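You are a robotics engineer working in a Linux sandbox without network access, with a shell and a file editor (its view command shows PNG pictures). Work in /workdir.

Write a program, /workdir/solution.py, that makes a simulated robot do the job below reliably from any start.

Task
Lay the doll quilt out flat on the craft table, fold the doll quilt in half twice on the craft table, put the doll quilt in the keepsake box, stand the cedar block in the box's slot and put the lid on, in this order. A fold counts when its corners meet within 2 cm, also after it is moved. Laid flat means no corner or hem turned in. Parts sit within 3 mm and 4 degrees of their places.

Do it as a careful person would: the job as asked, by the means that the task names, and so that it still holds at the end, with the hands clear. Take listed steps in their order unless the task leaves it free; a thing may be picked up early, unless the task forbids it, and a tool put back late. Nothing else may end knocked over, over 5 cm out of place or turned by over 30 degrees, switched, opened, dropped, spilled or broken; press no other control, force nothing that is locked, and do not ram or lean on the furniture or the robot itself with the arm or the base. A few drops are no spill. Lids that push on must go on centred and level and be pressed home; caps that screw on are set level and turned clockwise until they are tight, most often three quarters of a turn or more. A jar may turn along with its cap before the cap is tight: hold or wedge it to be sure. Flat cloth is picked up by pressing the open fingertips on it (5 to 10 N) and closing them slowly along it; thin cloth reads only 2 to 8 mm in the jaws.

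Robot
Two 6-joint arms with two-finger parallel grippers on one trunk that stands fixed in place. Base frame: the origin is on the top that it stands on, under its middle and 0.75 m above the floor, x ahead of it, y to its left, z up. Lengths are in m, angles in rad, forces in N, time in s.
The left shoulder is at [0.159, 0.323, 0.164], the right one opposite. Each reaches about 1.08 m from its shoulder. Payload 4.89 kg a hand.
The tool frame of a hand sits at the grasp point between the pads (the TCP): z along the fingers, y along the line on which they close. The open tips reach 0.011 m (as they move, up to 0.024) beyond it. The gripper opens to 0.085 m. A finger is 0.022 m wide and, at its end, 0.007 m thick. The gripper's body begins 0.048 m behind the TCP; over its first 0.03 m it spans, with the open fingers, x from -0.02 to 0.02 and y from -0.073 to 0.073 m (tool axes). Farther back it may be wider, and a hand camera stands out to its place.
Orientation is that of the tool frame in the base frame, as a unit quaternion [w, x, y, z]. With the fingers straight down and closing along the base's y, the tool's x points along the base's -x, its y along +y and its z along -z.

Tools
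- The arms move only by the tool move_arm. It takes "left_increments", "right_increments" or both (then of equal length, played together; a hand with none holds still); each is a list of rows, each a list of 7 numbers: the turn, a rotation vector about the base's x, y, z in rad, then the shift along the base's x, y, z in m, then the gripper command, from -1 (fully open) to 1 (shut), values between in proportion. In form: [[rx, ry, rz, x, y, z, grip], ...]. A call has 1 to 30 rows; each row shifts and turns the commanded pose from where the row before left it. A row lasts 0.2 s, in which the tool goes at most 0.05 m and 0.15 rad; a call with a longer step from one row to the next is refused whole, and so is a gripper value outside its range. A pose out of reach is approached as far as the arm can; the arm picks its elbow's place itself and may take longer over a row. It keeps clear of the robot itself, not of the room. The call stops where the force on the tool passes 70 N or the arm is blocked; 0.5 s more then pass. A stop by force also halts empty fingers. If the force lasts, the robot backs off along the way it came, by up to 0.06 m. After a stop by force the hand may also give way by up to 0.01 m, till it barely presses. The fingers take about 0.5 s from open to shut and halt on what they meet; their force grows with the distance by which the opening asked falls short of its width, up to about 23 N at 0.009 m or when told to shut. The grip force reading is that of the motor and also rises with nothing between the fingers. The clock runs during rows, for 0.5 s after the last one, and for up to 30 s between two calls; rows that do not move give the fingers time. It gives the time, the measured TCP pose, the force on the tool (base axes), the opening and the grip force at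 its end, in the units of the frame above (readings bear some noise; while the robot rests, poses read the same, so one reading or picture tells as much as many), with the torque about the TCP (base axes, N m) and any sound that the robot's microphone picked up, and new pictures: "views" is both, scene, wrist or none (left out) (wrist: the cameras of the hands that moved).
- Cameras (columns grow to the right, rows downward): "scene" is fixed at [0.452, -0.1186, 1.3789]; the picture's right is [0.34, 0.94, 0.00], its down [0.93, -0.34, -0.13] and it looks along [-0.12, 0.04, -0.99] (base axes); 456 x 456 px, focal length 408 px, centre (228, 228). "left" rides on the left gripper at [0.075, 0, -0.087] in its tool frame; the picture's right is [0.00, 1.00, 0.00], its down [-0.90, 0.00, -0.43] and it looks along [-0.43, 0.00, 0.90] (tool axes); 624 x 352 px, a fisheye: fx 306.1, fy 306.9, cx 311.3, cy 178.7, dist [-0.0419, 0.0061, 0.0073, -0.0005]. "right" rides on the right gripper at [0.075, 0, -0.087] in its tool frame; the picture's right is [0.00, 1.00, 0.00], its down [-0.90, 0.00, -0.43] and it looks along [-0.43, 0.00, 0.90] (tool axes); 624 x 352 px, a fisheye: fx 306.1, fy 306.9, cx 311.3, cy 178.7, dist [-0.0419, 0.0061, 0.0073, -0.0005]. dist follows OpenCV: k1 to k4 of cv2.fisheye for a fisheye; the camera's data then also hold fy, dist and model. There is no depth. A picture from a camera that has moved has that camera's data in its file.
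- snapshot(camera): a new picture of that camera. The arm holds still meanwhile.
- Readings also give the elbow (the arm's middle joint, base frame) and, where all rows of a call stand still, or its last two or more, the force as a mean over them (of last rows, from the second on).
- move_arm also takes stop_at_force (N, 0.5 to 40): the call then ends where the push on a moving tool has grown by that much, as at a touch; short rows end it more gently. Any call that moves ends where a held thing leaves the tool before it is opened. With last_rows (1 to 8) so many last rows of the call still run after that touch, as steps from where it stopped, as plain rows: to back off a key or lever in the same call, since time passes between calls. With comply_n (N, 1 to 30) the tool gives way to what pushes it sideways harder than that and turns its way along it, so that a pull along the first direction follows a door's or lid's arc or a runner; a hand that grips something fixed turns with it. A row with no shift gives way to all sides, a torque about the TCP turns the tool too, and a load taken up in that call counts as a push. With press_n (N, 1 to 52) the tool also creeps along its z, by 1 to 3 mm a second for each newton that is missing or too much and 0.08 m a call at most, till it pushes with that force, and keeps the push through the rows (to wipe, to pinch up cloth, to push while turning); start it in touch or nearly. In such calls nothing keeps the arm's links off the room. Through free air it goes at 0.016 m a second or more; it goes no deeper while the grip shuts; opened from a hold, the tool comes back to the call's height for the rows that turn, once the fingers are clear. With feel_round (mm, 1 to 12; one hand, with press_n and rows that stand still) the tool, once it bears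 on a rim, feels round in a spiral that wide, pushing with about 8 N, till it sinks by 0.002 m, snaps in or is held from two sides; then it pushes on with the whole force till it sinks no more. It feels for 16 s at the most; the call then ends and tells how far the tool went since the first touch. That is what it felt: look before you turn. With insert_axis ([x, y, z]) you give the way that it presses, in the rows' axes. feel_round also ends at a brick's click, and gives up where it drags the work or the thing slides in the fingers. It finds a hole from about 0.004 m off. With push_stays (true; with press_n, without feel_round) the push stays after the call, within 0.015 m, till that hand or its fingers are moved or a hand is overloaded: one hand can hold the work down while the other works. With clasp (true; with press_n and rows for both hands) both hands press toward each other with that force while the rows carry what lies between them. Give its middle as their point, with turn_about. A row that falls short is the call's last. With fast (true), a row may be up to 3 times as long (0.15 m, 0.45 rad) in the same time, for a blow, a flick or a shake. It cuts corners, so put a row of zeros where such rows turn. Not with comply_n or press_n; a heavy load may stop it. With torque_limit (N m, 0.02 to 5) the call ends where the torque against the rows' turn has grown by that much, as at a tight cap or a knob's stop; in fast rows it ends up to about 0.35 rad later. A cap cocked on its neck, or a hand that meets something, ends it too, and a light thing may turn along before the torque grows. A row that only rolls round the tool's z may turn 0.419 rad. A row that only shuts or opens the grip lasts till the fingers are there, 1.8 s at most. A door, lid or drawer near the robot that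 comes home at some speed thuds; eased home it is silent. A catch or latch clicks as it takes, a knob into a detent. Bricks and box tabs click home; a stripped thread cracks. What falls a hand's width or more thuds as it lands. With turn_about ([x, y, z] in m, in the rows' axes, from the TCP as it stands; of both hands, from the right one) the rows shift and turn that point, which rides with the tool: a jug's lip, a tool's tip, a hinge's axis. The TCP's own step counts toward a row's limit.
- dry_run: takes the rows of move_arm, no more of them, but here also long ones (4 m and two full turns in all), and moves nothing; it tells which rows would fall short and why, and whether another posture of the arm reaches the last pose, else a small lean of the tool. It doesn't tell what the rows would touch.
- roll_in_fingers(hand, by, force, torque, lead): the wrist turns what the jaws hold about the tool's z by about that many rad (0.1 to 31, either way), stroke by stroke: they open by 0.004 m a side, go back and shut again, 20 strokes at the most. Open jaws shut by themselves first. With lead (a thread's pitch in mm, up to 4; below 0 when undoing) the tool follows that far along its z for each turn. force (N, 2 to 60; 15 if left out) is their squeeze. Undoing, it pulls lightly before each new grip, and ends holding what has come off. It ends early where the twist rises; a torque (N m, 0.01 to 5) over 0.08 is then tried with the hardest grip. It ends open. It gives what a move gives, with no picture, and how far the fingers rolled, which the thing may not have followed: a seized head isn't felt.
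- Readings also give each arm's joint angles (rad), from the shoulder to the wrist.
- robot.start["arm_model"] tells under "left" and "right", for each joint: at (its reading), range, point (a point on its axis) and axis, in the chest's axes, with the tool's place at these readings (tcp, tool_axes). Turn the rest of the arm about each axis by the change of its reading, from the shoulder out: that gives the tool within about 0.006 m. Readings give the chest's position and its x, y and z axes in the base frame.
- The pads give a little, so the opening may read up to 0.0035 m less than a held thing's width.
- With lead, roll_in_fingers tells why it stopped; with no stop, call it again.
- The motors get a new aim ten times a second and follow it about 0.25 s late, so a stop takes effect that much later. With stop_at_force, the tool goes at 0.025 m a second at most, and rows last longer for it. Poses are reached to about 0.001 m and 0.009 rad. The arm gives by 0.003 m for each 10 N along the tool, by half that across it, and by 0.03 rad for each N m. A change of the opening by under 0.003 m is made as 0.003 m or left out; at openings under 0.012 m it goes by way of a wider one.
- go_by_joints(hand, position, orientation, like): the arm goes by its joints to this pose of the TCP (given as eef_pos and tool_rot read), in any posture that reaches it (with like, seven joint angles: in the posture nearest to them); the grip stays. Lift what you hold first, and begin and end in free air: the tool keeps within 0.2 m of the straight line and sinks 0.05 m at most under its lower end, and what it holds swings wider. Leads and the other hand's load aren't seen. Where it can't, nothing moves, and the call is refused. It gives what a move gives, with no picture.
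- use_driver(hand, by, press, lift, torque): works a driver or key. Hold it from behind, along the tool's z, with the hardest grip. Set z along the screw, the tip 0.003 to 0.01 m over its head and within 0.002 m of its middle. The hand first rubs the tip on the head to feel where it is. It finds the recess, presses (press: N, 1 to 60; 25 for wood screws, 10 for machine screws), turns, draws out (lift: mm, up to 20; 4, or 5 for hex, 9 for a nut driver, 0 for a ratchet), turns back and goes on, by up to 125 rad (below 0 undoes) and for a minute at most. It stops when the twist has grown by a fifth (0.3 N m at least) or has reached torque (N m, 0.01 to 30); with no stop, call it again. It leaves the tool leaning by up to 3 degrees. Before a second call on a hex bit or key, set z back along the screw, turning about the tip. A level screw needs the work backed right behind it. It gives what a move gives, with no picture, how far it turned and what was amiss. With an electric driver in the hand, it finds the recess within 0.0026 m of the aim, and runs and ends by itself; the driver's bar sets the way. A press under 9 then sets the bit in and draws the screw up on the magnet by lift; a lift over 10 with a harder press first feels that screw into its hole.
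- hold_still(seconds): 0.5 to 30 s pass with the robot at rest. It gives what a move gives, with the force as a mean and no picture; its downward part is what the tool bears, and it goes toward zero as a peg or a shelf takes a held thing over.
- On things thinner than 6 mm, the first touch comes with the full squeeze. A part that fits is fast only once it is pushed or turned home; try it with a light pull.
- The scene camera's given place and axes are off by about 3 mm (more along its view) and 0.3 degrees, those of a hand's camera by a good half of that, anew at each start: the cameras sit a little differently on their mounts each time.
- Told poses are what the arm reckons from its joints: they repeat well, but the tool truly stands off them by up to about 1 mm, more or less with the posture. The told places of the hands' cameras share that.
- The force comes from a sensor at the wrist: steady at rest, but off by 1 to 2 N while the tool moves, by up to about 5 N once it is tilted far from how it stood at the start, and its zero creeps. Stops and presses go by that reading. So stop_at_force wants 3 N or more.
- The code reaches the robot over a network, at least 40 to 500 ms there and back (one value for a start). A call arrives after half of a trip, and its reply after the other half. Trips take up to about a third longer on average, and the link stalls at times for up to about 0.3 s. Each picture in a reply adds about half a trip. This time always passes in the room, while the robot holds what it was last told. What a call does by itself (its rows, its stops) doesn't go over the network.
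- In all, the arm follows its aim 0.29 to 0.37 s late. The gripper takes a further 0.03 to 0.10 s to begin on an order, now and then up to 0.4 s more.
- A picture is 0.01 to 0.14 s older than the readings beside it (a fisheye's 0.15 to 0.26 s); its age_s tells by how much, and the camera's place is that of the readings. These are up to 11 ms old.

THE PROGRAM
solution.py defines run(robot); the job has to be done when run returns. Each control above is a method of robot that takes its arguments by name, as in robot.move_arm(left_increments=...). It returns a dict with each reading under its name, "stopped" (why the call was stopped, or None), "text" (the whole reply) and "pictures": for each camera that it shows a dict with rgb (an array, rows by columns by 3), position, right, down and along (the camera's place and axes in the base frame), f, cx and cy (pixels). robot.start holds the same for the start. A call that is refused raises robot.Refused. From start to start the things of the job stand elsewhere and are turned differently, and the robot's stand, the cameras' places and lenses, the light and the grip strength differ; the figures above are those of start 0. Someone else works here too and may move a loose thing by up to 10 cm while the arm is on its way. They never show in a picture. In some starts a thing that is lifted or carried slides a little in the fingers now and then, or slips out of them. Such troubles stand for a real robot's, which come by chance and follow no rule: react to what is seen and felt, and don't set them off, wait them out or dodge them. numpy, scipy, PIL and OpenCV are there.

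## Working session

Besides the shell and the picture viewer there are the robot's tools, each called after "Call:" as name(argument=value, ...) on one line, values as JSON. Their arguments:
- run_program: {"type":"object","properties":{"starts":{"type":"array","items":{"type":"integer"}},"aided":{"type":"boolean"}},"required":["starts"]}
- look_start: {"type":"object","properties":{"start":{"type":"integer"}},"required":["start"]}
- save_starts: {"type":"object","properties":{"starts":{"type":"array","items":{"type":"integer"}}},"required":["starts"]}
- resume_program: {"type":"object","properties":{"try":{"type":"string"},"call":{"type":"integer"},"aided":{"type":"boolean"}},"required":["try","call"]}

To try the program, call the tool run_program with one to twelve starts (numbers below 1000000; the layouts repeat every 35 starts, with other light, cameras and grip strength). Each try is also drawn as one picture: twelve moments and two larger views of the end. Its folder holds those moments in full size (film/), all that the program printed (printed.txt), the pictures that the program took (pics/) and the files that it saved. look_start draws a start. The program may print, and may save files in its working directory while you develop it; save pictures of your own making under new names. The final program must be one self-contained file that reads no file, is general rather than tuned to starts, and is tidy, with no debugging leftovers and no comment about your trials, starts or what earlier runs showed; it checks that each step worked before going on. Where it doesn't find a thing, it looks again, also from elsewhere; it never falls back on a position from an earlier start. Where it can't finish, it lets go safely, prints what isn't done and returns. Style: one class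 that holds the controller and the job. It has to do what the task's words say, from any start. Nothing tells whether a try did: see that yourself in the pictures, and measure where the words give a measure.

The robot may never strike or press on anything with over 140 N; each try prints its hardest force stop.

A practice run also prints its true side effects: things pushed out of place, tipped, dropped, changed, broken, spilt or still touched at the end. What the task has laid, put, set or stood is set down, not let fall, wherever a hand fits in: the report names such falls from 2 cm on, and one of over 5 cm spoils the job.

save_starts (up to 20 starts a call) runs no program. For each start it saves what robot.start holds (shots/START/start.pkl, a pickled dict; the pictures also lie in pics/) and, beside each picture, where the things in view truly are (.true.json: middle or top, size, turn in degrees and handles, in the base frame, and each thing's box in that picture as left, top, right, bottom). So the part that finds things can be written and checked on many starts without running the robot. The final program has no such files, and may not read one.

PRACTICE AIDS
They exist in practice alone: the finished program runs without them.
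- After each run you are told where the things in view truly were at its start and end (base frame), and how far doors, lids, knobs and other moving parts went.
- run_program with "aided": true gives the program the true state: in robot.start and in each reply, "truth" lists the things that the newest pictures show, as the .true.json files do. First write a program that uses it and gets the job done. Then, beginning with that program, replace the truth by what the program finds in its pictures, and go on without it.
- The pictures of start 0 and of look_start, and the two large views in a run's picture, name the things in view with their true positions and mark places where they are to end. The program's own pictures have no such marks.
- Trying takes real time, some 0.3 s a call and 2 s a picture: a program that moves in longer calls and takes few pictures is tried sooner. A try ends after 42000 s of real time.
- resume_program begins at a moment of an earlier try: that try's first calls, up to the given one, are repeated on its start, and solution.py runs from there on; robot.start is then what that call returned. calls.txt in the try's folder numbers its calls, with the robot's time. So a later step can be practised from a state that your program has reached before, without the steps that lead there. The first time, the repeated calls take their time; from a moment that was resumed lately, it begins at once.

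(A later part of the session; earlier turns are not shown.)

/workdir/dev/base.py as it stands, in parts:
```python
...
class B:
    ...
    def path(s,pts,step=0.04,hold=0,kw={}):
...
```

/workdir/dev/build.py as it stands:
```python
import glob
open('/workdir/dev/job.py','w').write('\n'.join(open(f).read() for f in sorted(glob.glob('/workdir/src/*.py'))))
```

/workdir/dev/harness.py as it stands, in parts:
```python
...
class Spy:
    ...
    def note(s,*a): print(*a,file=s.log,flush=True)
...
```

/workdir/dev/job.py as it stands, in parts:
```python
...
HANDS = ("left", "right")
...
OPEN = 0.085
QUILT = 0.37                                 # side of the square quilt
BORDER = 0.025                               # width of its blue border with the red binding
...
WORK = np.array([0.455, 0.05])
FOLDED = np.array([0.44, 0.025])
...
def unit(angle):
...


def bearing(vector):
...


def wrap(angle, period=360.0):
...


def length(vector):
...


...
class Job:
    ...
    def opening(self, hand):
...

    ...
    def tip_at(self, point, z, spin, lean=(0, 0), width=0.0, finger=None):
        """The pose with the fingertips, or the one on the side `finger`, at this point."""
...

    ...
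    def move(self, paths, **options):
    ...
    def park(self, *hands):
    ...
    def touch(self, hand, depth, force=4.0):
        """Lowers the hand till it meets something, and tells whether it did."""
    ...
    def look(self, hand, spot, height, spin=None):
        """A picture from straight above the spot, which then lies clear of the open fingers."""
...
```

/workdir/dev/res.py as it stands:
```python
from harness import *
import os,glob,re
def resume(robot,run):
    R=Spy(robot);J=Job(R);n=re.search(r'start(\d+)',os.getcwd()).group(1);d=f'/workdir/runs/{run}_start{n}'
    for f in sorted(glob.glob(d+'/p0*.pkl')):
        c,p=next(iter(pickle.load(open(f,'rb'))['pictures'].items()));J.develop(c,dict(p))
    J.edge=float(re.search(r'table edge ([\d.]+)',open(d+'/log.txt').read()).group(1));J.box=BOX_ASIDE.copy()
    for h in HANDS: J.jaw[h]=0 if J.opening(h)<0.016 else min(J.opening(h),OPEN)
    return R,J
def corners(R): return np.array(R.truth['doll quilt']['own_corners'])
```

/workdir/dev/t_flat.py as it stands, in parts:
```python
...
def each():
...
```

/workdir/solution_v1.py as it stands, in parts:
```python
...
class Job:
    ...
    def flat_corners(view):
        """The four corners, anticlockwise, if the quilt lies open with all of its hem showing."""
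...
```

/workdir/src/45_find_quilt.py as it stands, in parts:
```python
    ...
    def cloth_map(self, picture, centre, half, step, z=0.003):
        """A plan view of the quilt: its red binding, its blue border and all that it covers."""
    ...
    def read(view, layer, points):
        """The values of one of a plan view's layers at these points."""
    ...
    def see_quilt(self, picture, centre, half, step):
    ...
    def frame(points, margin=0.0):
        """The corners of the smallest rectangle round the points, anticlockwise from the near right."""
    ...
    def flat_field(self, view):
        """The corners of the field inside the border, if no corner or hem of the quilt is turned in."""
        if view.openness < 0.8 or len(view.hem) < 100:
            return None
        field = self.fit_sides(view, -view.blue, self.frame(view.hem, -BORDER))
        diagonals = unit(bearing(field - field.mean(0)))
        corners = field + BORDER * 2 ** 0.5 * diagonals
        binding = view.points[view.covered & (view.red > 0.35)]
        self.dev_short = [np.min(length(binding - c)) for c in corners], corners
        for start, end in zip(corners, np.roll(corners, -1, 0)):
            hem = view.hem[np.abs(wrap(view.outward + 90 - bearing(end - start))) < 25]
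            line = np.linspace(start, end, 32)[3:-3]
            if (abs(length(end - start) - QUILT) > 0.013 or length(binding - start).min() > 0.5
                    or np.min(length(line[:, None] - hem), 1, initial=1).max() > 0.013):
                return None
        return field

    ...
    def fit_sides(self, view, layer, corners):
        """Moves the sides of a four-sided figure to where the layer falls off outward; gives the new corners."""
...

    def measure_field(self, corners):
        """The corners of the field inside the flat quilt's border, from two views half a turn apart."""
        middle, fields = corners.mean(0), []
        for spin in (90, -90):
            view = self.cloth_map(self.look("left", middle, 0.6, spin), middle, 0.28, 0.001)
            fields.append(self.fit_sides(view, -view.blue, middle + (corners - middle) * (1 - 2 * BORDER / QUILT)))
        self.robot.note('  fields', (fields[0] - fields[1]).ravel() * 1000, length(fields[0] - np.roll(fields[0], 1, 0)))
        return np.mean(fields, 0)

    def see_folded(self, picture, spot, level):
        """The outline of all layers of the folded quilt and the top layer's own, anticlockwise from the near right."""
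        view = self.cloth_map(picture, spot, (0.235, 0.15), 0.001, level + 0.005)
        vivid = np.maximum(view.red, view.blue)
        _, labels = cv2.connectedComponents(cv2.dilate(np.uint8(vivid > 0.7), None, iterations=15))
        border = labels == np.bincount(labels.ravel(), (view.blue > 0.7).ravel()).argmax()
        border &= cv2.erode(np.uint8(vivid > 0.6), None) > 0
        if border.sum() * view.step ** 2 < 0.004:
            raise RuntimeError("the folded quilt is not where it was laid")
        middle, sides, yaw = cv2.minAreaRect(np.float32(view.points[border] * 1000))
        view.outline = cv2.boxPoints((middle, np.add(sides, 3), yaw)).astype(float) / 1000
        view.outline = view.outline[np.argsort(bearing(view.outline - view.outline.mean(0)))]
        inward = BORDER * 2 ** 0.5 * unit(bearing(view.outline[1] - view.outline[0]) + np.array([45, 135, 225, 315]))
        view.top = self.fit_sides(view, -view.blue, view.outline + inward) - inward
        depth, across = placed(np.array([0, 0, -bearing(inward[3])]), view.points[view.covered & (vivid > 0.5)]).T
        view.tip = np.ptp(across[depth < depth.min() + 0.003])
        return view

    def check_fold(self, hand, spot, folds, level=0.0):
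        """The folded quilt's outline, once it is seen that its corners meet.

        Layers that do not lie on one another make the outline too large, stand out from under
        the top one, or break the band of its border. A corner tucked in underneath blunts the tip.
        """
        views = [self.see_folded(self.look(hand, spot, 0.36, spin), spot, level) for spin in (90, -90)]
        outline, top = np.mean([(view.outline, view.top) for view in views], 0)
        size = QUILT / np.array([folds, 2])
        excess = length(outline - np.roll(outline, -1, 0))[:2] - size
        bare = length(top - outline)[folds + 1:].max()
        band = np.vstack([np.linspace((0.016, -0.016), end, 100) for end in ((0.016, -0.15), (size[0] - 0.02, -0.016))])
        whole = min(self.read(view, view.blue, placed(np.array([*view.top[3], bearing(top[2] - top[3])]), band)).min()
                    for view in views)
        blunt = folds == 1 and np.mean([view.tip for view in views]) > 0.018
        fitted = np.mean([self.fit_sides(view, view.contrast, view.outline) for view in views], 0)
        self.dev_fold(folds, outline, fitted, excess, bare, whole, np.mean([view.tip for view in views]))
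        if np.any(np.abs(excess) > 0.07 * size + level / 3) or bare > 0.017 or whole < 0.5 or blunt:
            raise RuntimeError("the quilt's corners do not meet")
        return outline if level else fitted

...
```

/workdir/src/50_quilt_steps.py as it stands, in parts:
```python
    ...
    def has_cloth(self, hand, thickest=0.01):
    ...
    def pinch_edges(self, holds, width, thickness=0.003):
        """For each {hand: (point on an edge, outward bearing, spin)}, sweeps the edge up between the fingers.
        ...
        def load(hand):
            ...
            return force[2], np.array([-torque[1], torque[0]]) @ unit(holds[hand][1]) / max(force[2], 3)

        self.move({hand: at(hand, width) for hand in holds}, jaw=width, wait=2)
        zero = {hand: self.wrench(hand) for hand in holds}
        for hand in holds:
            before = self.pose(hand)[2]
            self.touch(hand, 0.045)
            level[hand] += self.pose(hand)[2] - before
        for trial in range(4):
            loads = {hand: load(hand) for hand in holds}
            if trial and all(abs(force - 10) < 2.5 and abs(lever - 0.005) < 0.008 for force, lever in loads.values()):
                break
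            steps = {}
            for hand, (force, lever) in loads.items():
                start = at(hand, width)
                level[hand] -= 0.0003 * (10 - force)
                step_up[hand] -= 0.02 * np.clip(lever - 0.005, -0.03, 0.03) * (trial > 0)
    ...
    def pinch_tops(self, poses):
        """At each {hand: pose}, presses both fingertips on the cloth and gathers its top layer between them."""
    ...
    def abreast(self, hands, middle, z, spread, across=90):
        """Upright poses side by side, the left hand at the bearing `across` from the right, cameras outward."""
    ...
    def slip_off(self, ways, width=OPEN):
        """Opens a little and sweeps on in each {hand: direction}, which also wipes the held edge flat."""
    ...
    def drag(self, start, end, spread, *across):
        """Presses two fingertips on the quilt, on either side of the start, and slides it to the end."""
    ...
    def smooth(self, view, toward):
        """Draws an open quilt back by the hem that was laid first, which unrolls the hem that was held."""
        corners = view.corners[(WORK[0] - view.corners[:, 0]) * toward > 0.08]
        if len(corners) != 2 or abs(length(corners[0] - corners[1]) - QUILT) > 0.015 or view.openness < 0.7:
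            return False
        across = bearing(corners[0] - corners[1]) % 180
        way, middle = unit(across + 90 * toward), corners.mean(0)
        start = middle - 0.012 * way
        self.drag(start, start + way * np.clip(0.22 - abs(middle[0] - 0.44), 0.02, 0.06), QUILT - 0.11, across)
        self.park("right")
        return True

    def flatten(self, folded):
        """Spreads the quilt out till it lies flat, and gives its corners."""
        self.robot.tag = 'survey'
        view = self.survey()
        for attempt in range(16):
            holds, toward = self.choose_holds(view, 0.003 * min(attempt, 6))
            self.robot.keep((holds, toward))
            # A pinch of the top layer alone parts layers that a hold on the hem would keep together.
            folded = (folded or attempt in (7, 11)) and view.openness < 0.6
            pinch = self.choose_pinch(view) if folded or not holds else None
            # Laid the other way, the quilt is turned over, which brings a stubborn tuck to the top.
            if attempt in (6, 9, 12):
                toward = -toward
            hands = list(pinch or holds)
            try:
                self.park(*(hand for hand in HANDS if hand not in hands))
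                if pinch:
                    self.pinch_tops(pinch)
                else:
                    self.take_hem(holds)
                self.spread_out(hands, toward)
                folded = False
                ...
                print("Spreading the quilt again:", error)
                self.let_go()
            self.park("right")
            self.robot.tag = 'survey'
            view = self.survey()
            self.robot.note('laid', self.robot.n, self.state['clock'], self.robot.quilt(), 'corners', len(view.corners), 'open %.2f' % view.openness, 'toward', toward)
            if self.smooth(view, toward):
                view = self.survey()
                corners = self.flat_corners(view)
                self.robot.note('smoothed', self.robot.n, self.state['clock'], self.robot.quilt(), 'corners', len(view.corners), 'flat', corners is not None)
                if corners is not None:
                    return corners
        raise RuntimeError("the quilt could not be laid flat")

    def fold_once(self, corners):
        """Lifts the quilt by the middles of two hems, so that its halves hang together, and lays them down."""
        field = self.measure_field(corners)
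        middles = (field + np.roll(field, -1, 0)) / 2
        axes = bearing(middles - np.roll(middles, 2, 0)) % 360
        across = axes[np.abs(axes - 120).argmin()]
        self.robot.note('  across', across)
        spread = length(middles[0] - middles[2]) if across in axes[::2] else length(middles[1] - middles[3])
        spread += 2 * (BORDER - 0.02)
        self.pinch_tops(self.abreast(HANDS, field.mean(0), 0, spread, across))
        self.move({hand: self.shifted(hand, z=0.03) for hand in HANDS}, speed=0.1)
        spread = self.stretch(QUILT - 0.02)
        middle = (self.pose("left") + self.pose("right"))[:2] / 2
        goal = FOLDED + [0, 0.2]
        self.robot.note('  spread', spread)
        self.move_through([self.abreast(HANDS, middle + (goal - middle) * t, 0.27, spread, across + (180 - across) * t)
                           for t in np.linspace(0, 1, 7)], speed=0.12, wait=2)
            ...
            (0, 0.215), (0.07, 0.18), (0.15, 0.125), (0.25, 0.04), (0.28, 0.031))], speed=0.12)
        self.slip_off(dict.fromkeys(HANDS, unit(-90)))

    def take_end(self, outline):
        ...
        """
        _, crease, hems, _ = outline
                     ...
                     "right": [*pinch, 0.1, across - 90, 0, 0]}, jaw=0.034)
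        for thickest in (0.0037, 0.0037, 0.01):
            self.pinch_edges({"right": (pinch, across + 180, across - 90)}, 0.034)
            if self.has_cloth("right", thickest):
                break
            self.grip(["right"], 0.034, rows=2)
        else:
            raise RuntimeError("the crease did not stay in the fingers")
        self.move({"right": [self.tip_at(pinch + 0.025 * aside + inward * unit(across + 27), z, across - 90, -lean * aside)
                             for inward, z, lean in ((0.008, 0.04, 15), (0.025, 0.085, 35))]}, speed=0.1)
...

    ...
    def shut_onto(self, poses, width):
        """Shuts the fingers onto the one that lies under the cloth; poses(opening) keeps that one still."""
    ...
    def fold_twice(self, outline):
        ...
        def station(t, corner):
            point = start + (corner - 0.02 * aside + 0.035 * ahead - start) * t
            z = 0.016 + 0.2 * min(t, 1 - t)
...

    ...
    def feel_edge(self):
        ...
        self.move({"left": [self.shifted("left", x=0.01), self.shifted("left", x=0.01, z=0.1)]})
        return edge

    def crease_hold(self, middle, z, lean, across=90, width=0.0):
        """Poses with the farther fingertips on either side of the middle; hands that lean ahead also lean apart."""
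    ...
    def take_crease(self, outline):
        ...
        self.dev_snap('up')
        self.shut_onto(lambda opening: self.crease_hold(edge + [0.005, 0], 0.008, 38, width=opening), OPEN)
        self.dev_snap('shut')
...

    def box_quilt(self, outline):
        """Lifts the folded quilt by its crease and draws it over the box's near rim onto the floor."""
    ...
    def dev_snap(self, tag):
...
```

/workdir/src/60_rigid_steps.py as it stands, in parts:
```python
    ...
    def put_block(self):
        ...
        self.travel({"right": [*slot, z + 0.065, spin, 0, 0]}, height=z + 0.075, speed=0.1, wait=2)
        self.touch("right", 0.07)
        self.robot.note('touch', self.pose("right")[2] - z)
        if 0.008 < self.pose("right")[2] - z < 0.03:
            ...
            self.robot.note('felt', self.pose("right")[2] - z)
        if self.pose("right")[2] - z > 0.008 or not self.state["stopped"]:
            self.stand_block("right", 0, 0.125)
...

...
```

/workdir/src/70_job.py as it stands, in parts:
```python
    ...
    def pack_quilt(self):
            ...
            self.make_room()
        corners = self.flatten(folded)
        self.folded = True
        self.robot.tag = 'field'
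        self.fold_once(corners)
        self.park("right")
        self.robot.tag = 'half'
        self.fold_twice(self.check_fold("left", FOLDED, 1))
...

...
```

View /workdir/viz/a.png

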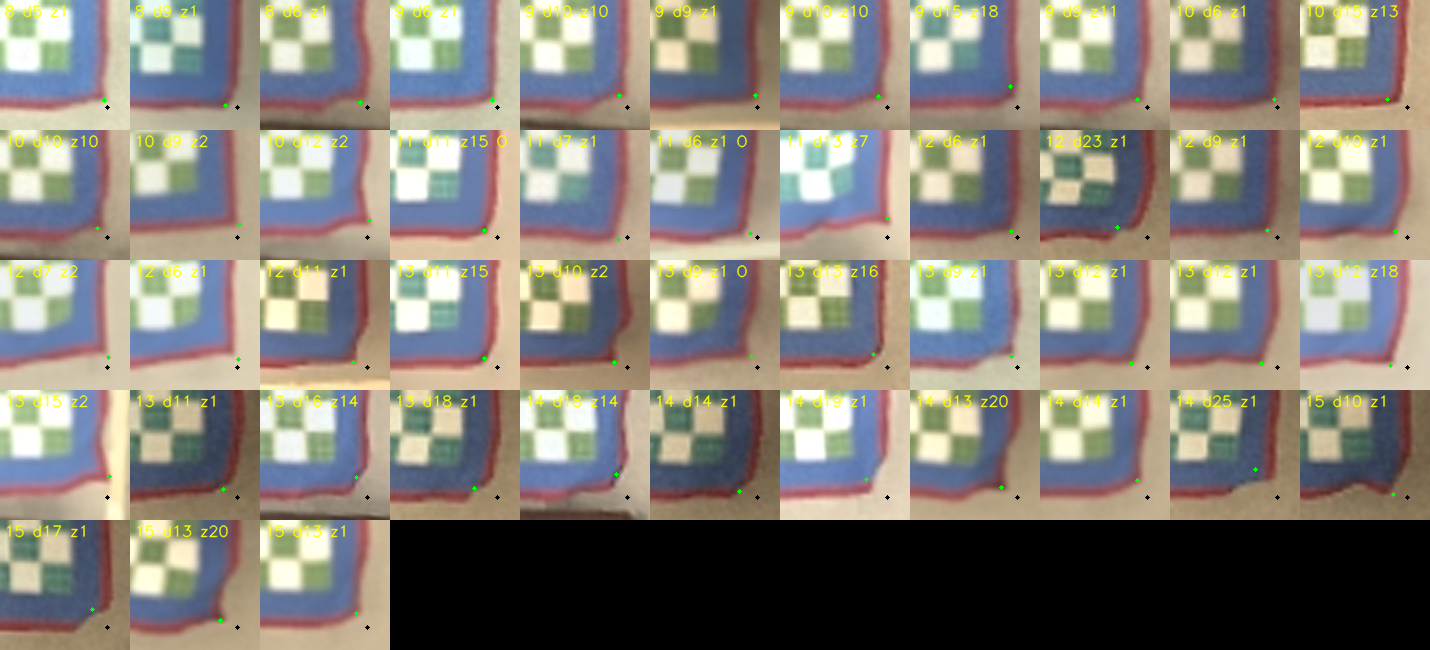

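```bash
cd /workdir && python - <<'E'
def sub(f,a,b):
    s=open(f).read();assert s.count(a)==1,(f,a,s.count(a));open(f,'w').write(s.replace(a,b))
def cut(f,a,b,new):
    s=open(f).read();i=s.index(a);j=s.index(b,i);open(f,'w').write(s[:i]+new+s[j:])
f='src/45_find_quilt.py'
sub(f,'length(binding - start).min() > 0.5','length(binding - start).min() > 0.012')
sub(f,'''        diagonals = unit(bearing(field - field.mean(0)))
        corners = field + BORDER * 2 ** 0.5 * diagonals
''','''        corners = field + BORDER * 2 ** 0.5 * unit(bearing(field - field.mean(0)))
''')
cut(f,'    def measure_field','    def see_folded','''    def measure_field(self, field):
        """The field's corners from two views half a turn apart, beginning with the one that has the red patch."""
        middle = field.mean(0)
        views = [self.cloth_map(self.look("left", middle, 0.6, spin), middle, 0.28, 0.001) for spin in (90, -90)]
        field = np.mean([self.fit_sides(view, -view.blue, field) for view in views], 0)
        red = sum(self.read(view, cv2.blur(view.red, (45, 45)), 0.78 * field + 0.22 * middle) for view in views)
        self.dev_red = red
        return np.roll(field, -red.argmax(), 0)

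''')
cut(f,'        middle, sides, yaw = cv2.minAreaRect(np.float32(view.points[border]','        inward = BORDER','''        view.outline = self.frame(view.points[border], 0.0015)
''')
sub(f,'0.07 * size + level / 3)','0.07 * size + level)')
f='src/50_quilt_steps.py'
cut(f,'        corners = view.corners[(WORK[0]','        self.park("right")\n        return True','''        if view.openness < 0.75 or len(view.hem) < 80:
            return False
        corners = self.frame(view.hem, -0.015)
        first, second = corners[np.argsort(toward * corners[:, 0])[:2]]
        start, across, spread = (first + second) / 2, bearing(first - second) % 180, QUILT - 0.11
        if (abs(length(first - second) + 0.025 - QUILT) > 0.02
                or any(length(view.hem - start - side * spread / 2 * unit(across)).min() > 0.02 for side in (1, -1))):
            return False
        way = unit(across + 90 * toward) * np.clip(0.208 - abs(start[0] - 0.44), 0.02, 0.06)
        self.drag(start, start + way, spread, across)
''')
cut(f,'            # Laid the other way','            hands = list(pinch or holds)','')
sub(f,'lies flat, and gives its corners."""','lies flat, and gives the corners of its field."""')
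sub(f,'corners = self.flat_corners(view)','field = self.flat_field(view)')
sub(f,"'flat', corners is not None)","'flat', field is not None, np.round(getattr(self, 'dev_short', [0])[0], 3) * 1000)")
sub(f,'''                if corners is not None:
                    return corners
''','''                if field is not None:
                    return field
''')
cut(f,'    def fold_once','        self.pinch_tops(self.abreast(HANDS, field.mean(0)','''    def fold_once(self, field):
        """Lifts the quilt by the middles of two hems, so that its halves hang together, and lays them down.

        The cloth has a grain, so the crease always runs the same way across its pattern.
        """
        field = self.measure_field(field)
        crease = field[:2].mean(0) - field[2:].mean(0)
        across, spread = 135 + wrap(bearing(crease) - 135, 180), length(crease) + 2 * (BORDER - 0.02)
        self.robot.note('  across', across, self.dev_red)
''')
sub(f,'''        self.slip_off(dict.fromkeys(HANDS, unit(-90)))
''','''        # The far end of the crease is left standing, for the right hand to take again.
        self.slip_off({"left": unit(-90), "right": 0.25 * unit(-90)})
''')
cut(f,'        for thickest in (0.0037','        self.move({"right": [self.tip_at(pinch + 0.025','''        self.pinch_edges({"right": (pinch, across + 180, across - 90)}, 0.034)
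        if not self.has_cloth("right"):
            raise RuntimeError("the crease did not stay in the fingers")
''')
sub(f,'0.02 * aside + 0.035 * ahead','0.02 * aside + 0.032 * ahead')
cut(f,"        self.shut_onto(lambda opening: self.crease_hold(edge","        return edge\n\n    def box_quilt","""        hold = edge + [0.005, 0]
        self.shut_onto(lambda opening: self.crease_hold(hold, 0.008, 38, width=opening), OPEN)
        # The crease can prop the left jaws open, and the inner layers would then slide out.
        for lean in (28, 46, 20, 38):
            if self.opening("left") < 0.009:
                break
            self.robot.note('  propped', self.opening("left"), self.opening("right"))
            self.move({"left": self.crease_hold(hold, 0.008, lean, width=0.035)["left"]}, jaw=0.035, speed=0.03, wait=1)
            self.shut_onto(lambda opening: {"left": self.crease_hold(hold, 0.008, lean, width=opening)["left"]}, 0.035)
        self.dev_snap('shut')
""")
f='src/60_rigid_steps.py'
sub(f,'        self.touch("right", 0.07)\n','        borne = self.touch("right", 0.07)\n')
sub(f,'> 0.008 or not self.state["stopped"]:','> 0.008 or not borne:')
sub('src/70_job.py','corners = self.flatten(folded)','field = self.flatten(folded)')
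sub('src/70_job.py','self.fold_once(corners)','self.fold_once(field)')
E
python dev/build.py; cd dev; cat > t_red.py <<'E'
from t_flat import *
first={};m=[];sm=0;n=0
for name,J,p,q in each():
    v=J.see_quilt(p,p['position'][:2],(0.33,0.25),0.002);f=J.flat_field(v)
    J.drag=lambda *a:0;J.park=lambda *a:0
    if q['lies_open']>0.92: n+=1;sm+=J.smooth(v,1) or J.smooth(v,-1)
    if f is None: continue
    first.setdefault(name.split(':')[0],[]).append(name.split(':')[1])
    J.look=lambda *a:p;f=J.measure_field(f);k=length(np.array(q['own_corners'])[:,:2]-f[0]).argmin();r=np.sort(J.dev_red);m.append((k,r[-1],r[-2]))
m=np.array(m);print(set(m[:,0]),m[:,1].min(),m[:,2].max(),'smoothable',sm,n)
print({k[1:]:','.join(v) for k,v in first.items() if len(v)>2 or int(v[0])>30})
E
python t_red.py; cd ..; grep -h -B2 -A1 'force on the tool' runs/099_*/log.txt | cut -c1-105 | grep -v '^--' | sed 's/stopped in //; s/the force on the tool passed its limit at//' | head -40
```

```text
{np.float64(0.0)} 0.2835240662097931 0.0 smoothable 336 336
{'92_1': '21,46,47', '92_4': '20,21,50,87', '92_9': '17,36,37,47,51', '98_46': '16,21,25,29,30,34', '98_50': '14,31,35', '98_52': '38', '99_57': '18,19,61', '99_58': '14,69,70,97,98,128,129', '99_59': '16,17,67,71,75', '99_61': '13,14,18', '99_62': '33,108,109', '99_65': '18,82,125,126,130', '99_68': '33,60,69,146,159,161,174', '99_91': '14,41,73,122,125,126'}
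laid 10 181.4 (0.77, 0.037) corners 3 open 0.76 toward -1
  edge {'left': [-3.0, 1.8, 9.9, 17.8], 'right': [-4.0, 2.0, 9.6, -2.2]}
   stopped 12 close row 3 (left hand):  81 N (the rea
  pinched {'left': 0.0029, 'right': 0.0029}
smoothed 93 1587.0 (0.91, 0.03) corners 3 flat False
  edge {'left': [-2.6, 2.2, 9.1, 16.5], 'right': [-2.1, 2.0, 8.6, 29.3]}
   stopped 95 close row 6 (left hand):  70 N (the rea
  pinched {'left': 0.0017, 'right': 0.0029}
smoothed 291 5460.5 (0.97, 0.018) corners 2 flat False
  edge {'left': [-2.7, 1.5, 9.3, 16.9], 'right': [-3.5, 1.3, 10.7, 8.6]}
   stopped 293 close row 6 (left hand):  70 N (the re
  pinched {'left': 0.0017, 'right': 0.0029}
laid 297 5579.5 (0.96, 0.019) corners 2 open 0.98 toward 1
  edge {'left': [-2.2, 1.7, 8.8, 18.2], 'right': [-2.5, 2.0, 11.3, 27.0]}
   stopped 299 close row 7 (left hand):  71 N (the re
  pinched {'left': 0.002, 'right': 0.0032}
laid 398 7706.5 (0.95, 0.019) corners 1 open 1.01 toward 1
  edge {'left': [-2.9, 2.2, 9.0, 24.1], 'right': [-3.0, 1.6, 10.9, 5.6]}
   stopped 400 close row 8 (left hand):  73 N (the re
  pinched {'left': 0.0029, 'right': 0.0029}
  pinched {'left': 0.0, 'right': 0.0029}
  edge {'left': [-0.0, 1.3, 9.8, 32.3]}
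   stopped 427 close row 2 (left hand):  100 N (the r
  pinched {'left': 0.0}
smoothed 466 9191.5 (0.99, 0.015) corners 3 flat False
  edge {'left': [-2.7, 2.5, 9.4, 20.5], 'right': [-2.0, 1.7, 9.4, 20.2]}
   stopped 468 close row 8 (right hand):  75 N (the r
  pinched {'left': 0.002, 'right': 0.0023}
smoothed 262 5201.7 (0.98, 0.018) corners 3 flat False
  edge {'left': [-2.3, 1.7, 9.4, 25.9], 'right': [-2.8, 1.7, 9.8, 25.1]}
   stopped 264 close row 3 (left hand):  91 N (the re
  pinched {'left': 0.0021, 'right': 0.0025}
  spread 0.3361001338886969
laid 74 1172.0 (0.99, 0.018) corners 3 open 1.02 toward 1
   stopped 74 survey row 2 (left hand):  81 N (the re
  dragged {'left': array([-0.7,  0.6, -0.1]), 'right': array([0.1, 0.3, 2.1])}
  spread 0.30630006529545506
laid 86 1461.9 (0.99, 0.016) corners 3 open 1.02 toward 1
   stopped 86 survey row 2 (left hand):  77 N (the re
  dragged {'left': array([0. , 1.2, 3.9]), 'right': array([ 2.5, -0.8,  5.7])}
```

```bash
cd /workdir && sed -i 's/for trial in range(4):/for trial in range(7):/' src/50_quilt_steps.py && python dev/build.py && grep snapshot runs/099_start95/calls.txt | sed -n 30p && cat > solution.py <<'E'
import sys;sys.path.insert(0,'/workdir/dev')
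from res import *
@guarded
def run(robot):
    R,J=resume(robot,'099');b=pickle.load(open('/workdir/runs/099_start95/p39_boxed.pkl','rb'))['truth']
    b=[t for t in b if t['name']=='keepsake box' and 'centre' in t][0];J.box=np.array([*b['centre'][:2],b['yaw']])
    edge=np.array([J.edge,FOLDED[1]]);hold=edge+[0.005,0];self=J
    def take(outline):
        for lean in (28, 46, 20, 38):
            print(self.opening("left"), self.opening("right"))
            if self.opening("left") < 0.009:
                break
            self.move({"left": self.crease_hold(hold, 0.008, lean, width=0.035)["left"]}, jaw=0.035, speed=0.03, wait=1)
            self.shut_onto(lambda opening: {"left": self.crease_hold(hold, 0.008, lean, width=opening)["left"]}, 0.035)
        J.dev_snap('shut')
        return edge
    J.take_crease=take;J.box_quilt(None);print(spread(R))
E
```

```text
165 390.4 s snapshot
```

Call:
resume_program(try="runs/099_start95", call=165, aided=true)

```text
start 95: the program ran to its end; ended at 421 s after 18 calls; force stops 0; side effects: none; picture: runs/103_start95/film.png
truly, at the start (base frame, m): doll quilt middle [0.417, 0.044, 0.02], its own corners [[0.438, 0.013, 0.001], [0.511, 0.098, 0.007], [0.396, 0.168, 0.001], [0.307, -0.068, 0.002]], 28% lying open; craft table top [0.34, 0.05, 0.0], turned 90.0 degrees; keepsake box top [0.467, -0.24, 0.006], turned -86.0 degrees; keepsake box middle [0.486, -0.239, 0.032], turned -86.0 degrees; cedar block middle [0.605, 0.406, 0.009], turned 96.0 degrees; keepsake box lid middle [0.407, 0.426, 0.022], turned -162.0 degrees
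truly, at the end (base frame, m): doll quilt middle [0.523, -0.33, 0.01], its own corners [[0.432, -0.244, 0.01], [0.433, -0.238, 0.009], [0.433, -0.237, 0.007], [0.449, -0.234, 0.013]], 25% lying open; keepsake box top [0.52, -0.334, 0.006], turned -1.0 degrees; keepsake box middle [0.52, -0.315, 0.032], turned -1.0 degrees; cedar block middle [0.605, 0.406, 0.009], turned 96.0 degrees; keepsake box lid middle [0.332, 0.55, 0.022], turned 180.0 degrees
0.0136 0.0121
0.0044 0.0121
(20, [[-5, -6, 0], [-4, 0, -1], [-4, 1, -3], [12, 4, 3]], (0.25, 0.028))
```

```bash
cd /workdir; ls; wc -l src/*.py; ls dev; ls runs | tail -20; cat solution.py | head -60
```

```text
dev
pics
runs
shots
solution.py
solution_v1.py
src
start0
viz
   91 src/10_head.py
  105 src/20_motion.py
   54 src/30_cameras.py
  194 src/40_find_rigid.py
  274 src/45_find_quilt.py
  349 src/50_quilt_steps.py
  175 src/60_rigid_steps.py
   91 src/70_job.py
 1333 total
__pycache__
base.py
blocksets.pkl
build.py
core.py
corner.py
counter
crop.py
crops.py
data.py
draw.py
exp.py
final.py
first.py
flatres.pkl
flatsets.pkl
fold1.py
fold2.py
foldsets.pkl
full.py
grid.py
harness.py
job.py
lay_box.py
layouts.pkl
lidtest.py
mont.py
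multi.py
off.py
old_40_silhouette.txt
old_50_trace.txt
old_flat.txt
pics.py
pinch.py
plan.py
plan2.py
planv.py
res.py
seq.py
show.py
surveys.py
t_bias.py
t_block.py
t_block2.py
t_block3.py
t_checks.py
t_crease.py
t_fit.py
t_flare.py
t_flat.py
t_flat2.py
t_flat3.py
t_folded.py
t_half.py
t_pinch.py
t_raise.py
t_red.py
t_rigid.py
t_shear.py
t_tip.py
tintrun
transfer.py
zoom.py
098_start53
098_start54
098_start55
098_start76
099_start57
099_start58
099_start59
099_start61
099_start62
099_start64
099_start65
099_start67
099_start68
099_start69
099_start91
099_start95
100_start59
101_start59
102_start59
103_start95
import sys;sys.path.insert(0,'/workdir/dev')
from res import *
@guarded
def run(robot):
    R,J=resume(robot,'099');b=pickle.load(open('/workdir/runs/099_start95/p39_boxed.pkl','rb'))['truth']
    b=[t for t in b if t['name']=='keepsake box' and 'centre' in t][0];J.box=np.array([*b['centre'][:2],b['yaw']])
    edge=np.array([J.edge,FOLDED[1]]);hold=edge+[0.005,0];self=J
    def take(outline):
        for lean in (28, 46, 20, 38):
            print(self.opening("left"), self.opening("right"))
            if self.opening("left") < 0.009:
                break
            self.move({"left": self.crease_hold(hold, 0.008, lean, width=0.035)["left"]}, jaw=0.035, speed=0.03, wait=1)
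            self.shut_onto(lambda opening: {"left": self.crease_hold(hold, 0.008, lean, width=opening)["left"]}, 0.035)
        J.dev_snap('shut')
        return edge
    J.take_crease=take;J.box_quilt(None);print(spread(R))
```

```bash
cd /workdir; cat src/10_head.py src/20_motion.py src/70_job.py
```

```text
"""Flatten the doll quilt, fold it twice, box it, stand the cedar block in the slot, put the lid on.

Lengths are in metres and angles in degrees, in the base frame. The pose of a hand is
[x, y, z, spin, lean_x, lean_y]: the fingers point down and close across the bearing `spin`,
and the hand's body then leans toward the vector `lean` by that vector's length.
The place of a thing is [x, y, yaw].
"""
from types import SimpleNamespace

import cv2
import numpy as np
from scipy.ndimage import binary_fill_holes, map_coordinates
from scipy.optimize import least_squares
from scipy.sparse.csgraph import shortest_path
from scipy.spatial.transform import Rotation

HANDS = ("left", "right")
SIDE = {"left": 1, "right": -1}
ARM_BASE = np.array([0.06, 0.42])            # the left arm's; the right one's is mirrored
CAMERA_MOUNT = np.array([0.075, 0.0, -0.087])
OPEN = 0.085

QUILT = 0.37                                 # side of the square quilt
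BORDER = 0.025                               # width of its blue border with the red binding
CORNER_HOLD = 0.022                          # how far from a corner the hem is taken
GRIP_SPREAD = 0.14                           # between the hands on the folded quilt
OVERHANG = 0.035                             # how far its end is slid over the table's edge
BOX_HALF = np.array([0.133, 0.153])          # half sides of the box and of its lid
RIM_Z = 0.064
FLOOR_Z = 0.006
LID_Z = 0.014                                # top face of the lid while it lies on the table
LID_RISE = 0.056                             # from there to its seat on the box
KNOB = 0.031                                 # height of the knob
SLOT_OFFSET = 0.1215                         # from the box's middle, along its long side
SLOT_Z = 0.024
BLOCK = np.array([0.05, 0.018, 0.044])

# How the table is shared out while the quilt is worked on.
WORK = np.array([0.455, 0.05])
FOLDED = np.array([0.44, 0.025])
BOX_ASIDE = np.array([0.52, -0.315, 0.0])
LID_ASIDE = np.array([0.33, 0.55])
HANDOVER = np.array([0.46, 0.08])


def unit(angle):
    return np.stack([np.cos(np.radians(angle)), np.sin(np.radians(angle))], -1)


def bearing(vector):
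    return np.degrees(np.arctan2(vector[..., 1], vector[..., 0]))


def wrap(angle, period=360.0):
    return (angle + period / 2) % period - period / 2


def length(vector):
    return np.linalg.norm(vector, axis=-1)


def placed(place, points):
    """Points given in a thing's own axes, in the base frame."""
    return place[:2] + np.asarray(points) @ np.array([unit(place[2]), unit(place[2] + 90)])


def gap(place, points):
    """How far points lie outside the outline of the box or the lid at this place."""
    offset = np.asarray(points)[..., :2] - place[:2]
    return np.max(np.abs(placed(np.array([0, 0, -place[2]]), offset)) - BOX_HALF, -1)


def attitude(spin, lean_x=0.0, lean_y=0.0):
    """The tool's axes as the columns of a matrix."""
    lean = Rotation.from_rotvec([-lean_y, lean_x, 0.0], degrees=True)
    return (lean * Rotation.from_euler("ZY", [spin, 180], degrees=True)).as_matrix()


class Job:
    """The controller and the job. A step that fails its check raises RuntimeError."""

    def __init__(self, robot):
        self.robot = robot
        self.state = robot.hold_still(seconds=0.5)
        self.jaw = {hand: OPEN for hand in HANDS}
        self.tint = {}
        self.random = np.random.default_rng(0)
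        self.box = np.array([0.48, -0.25])       # where to look first; yaws are added once they are seen
        self.lid = np.array([0.42, 0.4])
        self.home = self.edge = None
        self.folded = False
    # ------------------------------------------------------------------ motion

    def pose(self, hand):
        w, x, y, z = self.state[hand + "_tool_rot"]
        axes = Rotation.from_quat([x, y, z, w]).as_matrix()
        lean = unit(bearing(-axes[:2, 2])) * np.degrees(np.arccos(np.clip(-axes[2, 2], -1, 1)))
        spin = bearing((attitude(0, *lean).T @ axes)[:2, 0] * [1, -1])
        joints = np.degrees(self.state[hand + "_joint angles"])
        wound = SIDE[hand] * (joints[6] - joints[0])
        return np.array([*self.state[hand + "_eef_pos"], wound + wrap(spin - wound), *lean])

    def opening(self, hand):
        return self.state[hand + "_opening"]

    @staticmethod
    def heading(hand, point):
        """The spin at which the wrist is in the middle of its range over this point."""
        offset = np.asarray(point)[..., :2] - ARM_BASE * [1, SIDE[hand]]
        return bearing(offset) + SIDE[hand] * np.degrees(np.arcsin(0.133 / np.maximum(length(offset), 0.2)))

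    def spin_for(self, hand, point, spin, period=360.0):
        middle = self.heading(hand, point)
        return middle + np.clip(wrap(spin - middle, period), -165, 165)

    @staticmethod
    def overhang(width):
        """How far the fingertips reach beyond the tool point at this opening."""
        return np.sqrt(0.057 ** 2 - (width / 2 - 0.006) ** 2) - 0.033

    def tip_at(self, point, z, spin, lean=(0, 0), width=0.0, finger=None):
        """The pose with the fingertips, or the one on the side `finger`, at this point."""
        axes = attitude(spin, *lean)
        position = np.array([*point, z]) - axes[:, 2] * self.overhang(width)
        if finger is not None:
            position -= np.sign(axes[:2, 1] @ finger) * axes[:, 1] * width / 2
        return np.array([*position, spin, *lean])

    @staticmethod
    def row(start, end, width):
        turn = Rotation.from_matrix(attitude(*end[3:]) @ attitude(*start[3:]).T).as_rotvec()
        grip = float(np.clip(1 - 2 * width / OPEN, -1, 1))
        return [*turn.tolist(), *(end - start)[:3].tolist(), grip]

    def play(self, steps, **options):
        """Runs, for each hand, a list of (pose, opening) that begins where the hand is aimed.

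        Tells whether all rows ran.
        """
        rows = {hand: [self.row(a[0], *b) for a, b in zip(s, s[1:])] for hand, s in steps.items()}
        for hand, s in steps.items():
            self.jaw[hand] = s[-1][1]
        for first in range(0, len(next(iter(rows.values()))), 30):
            part = {hand + "_increments": r[first:first + 30] for hand, r in rows.items()}
            self.state = self.robot.move_arm(**part, **options)
            if self.state["stopped"]:
                return False
        return True

    def try_move(self, paths, speed=0.2, jaw=None, wait=0, **options):
        """Takes the hands in step through their poses and tells whether they got there."""
        paths = {hand: np.vstack([self.pose(hand), path]) for hand, path in paths.items()}
        legs = np.abs(np.diff(list(paths.values()), axis=1))
        turn = legs[..., 3] + length(legs[..., 4:])
        counts = np.ceil(np.maximum(length(legs[..., :3]) / (0.2 * speed), turn / 8).max(0) + 1e-6)
        steps = {}
        for hand, path in paths.items():
            poses = [path[0]]
            for start, end, count in zip(path, path[1:], counts):
                poses += list(np.linspace(start, end, int(count) + 1)[1:])
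            width = self.jaw[hand] if jaw is None else jaw
            steps[hand] = [(pose, width) for pose in poses + poses[-1:] * wait]
        return self.play(steps, **options) and all(
            length(self.pose(hand)[:3] - path[-1, :3]) < 0.012 for hand, path in paths.items())

    def move(self, paths, **options):
        if not self.try_move(paths, **options):
            raise RuntimeError(self.state["stopped"] or "a hand did not reach its pose")

    def shifted(self, hand, x=0.0, y=0.0, z=0.0):
        return self.pose(hand) + [x, y, z, 0, 0, 0]

    def travel(self, goals, height=0.16, **options):
        """Goes up, over and down to the goals."""
        paths = {}
        for hand, goal in goals.items():
            start, goal = self.pose(hand), np.asarray(goal, float)
            paths[hand] = [np.maximum(pose, [-1, -1, height, -999, -99, -99]) for pose in (start, goal)] + [goal]
        self.move(paths, **options)

    def park(self, *hands):
        goals = {hand: np.array([0.45, 0.56 * SIDE[hand], 0.3, 0, 0, 0]) for hand in hands}
        goals = {hand: goal for hand, goal in goals.items() if length((goal - self.pose(hand))[:3]) > 0.01}
        if goals:
            self.travel(goals, height=0.2)

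    def grip(self, hands, width, rows=4):
        self.play({hand: [(self.pose(hand), width)] * (rows + 1) for hand in hands})

    def touch(self, hand, depth, force=4.0):
        """Lowers the hand till it meets something, and tells whether it did."""
        self.try_move({hand: self.shifted(hand, z=-depth)}, stop_at_force=force)
        return bool(self.state["stopped"])

    def wrench(self, hand):
        return np.array([self.state[hand + "_wrist_force"], self.state[hand + "_torque"]])
    # ------------------------------------------------------------------ the job

    def let_go(self):
        """Sets down whatever the hands hold and draws them back."""
        laden = [hand for hand in HANDS if self.has_cloth(hand, 0.016)]
        if laden and self.pose(laden[0])[2] > 0.07:
            over = np.clip(WORK - np.mean([self.pose(hand)[:2] for hand in laden], 0), -0.1, 0.1)
            self.try_move({hand: self.shifted(hand, *over, 0.06 - self.pose(hand)[2]) for hand in laden}, speed=0.12)
        for hand in HANDS:
            if self.jaw[hand] == 0 and self.opening(hand) > 0.016:
                self.touch(hand, self.pose(hand)[2])
        for hand in HANDS:
            self.grip([hand], min(OPEN, self.opening(hand) + 0.02))
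        for hand in HANDS:
            self.try_move({hand: self.shifted(hand, z=np.clip(0.15 - self.pose(hand)[2], 0, 0.07))}, speed=0.1)
        for hand in HANDS:
            pose, base = self.pose(hand), ARM_BASE * [1, SIDE[hand]]
            nearer = base + unit(bearing(pose[:2] - base)) * np.clip(length(pose[:2] - base) - 0.06, 0.3, 0.8)
            self.try_move({hand: [*nearer, max(pose[2], 0.16), pose[3], 0, 0]}, speed=0.1)
        self.park(*HANDS)

    def look_round(self):
        """Notes where the box belongs, as near to where it stands as the left hand reaches, and where the table ends."""
        self.park(*HANDS)
        self.find_box()
        offset = ARM_BASE - self.box[:2]
        self.home = self.box + [*unit(bearing(offset)) * max(length(offset) - 0.875, 0), 0]
        self.edge = self.feel_edge()
        self.park("left")

    def pack_quilt(self):
        """Lays the quilt flat, folds it twice and puts it in the box."""
        self.robot.tag = 'room'
        folded, self.folded = self.folded, False
        if not folded:
            self.make_room()
        field = self.flatten(folded)
        self.folded = True
        self.robot.tag = 'field'
        self.fold_once(field)
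        self.park("right")
        self.robot.tag = 'half'
        self.fold_twice(self.check_fold("left", FOLDED, 1))
        self.park("left")
        self.robot.tag = 'box'
        self.slide_box(BOX_ASIDE)
        self.park("right")
        self.robot.tag = 'quarter'
        self.box_quilt(self.check_fold("left", FOLDED - [QUILT / 4, 0], 2))
        self.park("left")
        self.robot.tag = 'boxed'
        outline = self.check_fold("right", self.box[:2], 2, FLOOR_Z)
        if gap(self.box, outline).max() > 0 or np.max((outline - self.box[:2]) @ unit(self.box[2] + 90)) > SLOT_OFFSET - 0.012:
            raise RuntimeError("the quilt does not lie clear of the box's walls and slot")
        self.robot.tag = 'block'

    def close_box(self):
        """Slides the box back to where it stood and puts the lid on."""
        self.robot.tag = 'lid'
        self.slide_box(self.home)
        self.park("right")
        self.put_lid()
        self.park("left")

    def succeeds(self, step):
        try:
            step()
            return True
        except (RuntimeError, self.robot.Refused) as error:
            print("Failed:", error)
            self.robot.note('FAILED', self.robot.n, self.state['clock'], error)
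            return False

    def persist(self, step, tries):
        """Tries a step till its checks pass, and tells whether they did."""
        for _ in range(tries):
            if self.succeeds(step):
                return True
            self.succeeds(self.let_go)
        return False

    def work(self):
        steps = [(self.look_round, 3, "finding the box and the table's edge"),
                 (self.pack_quilt, 8, "laying the quilt flat, folding it twice and putting it in the box"),
                 (self.put_block, 6, "standing the cedar block in the slot"),
                 (self.close_box, 6, "putting the lid on")]
        for done, (step, tries, _) in enumerate(steps):
            if not self.persist(step, tries):
                print("Not done:", "; ".join(name for _, _, name in steps[done:]))
                return
        print("Done.")
```

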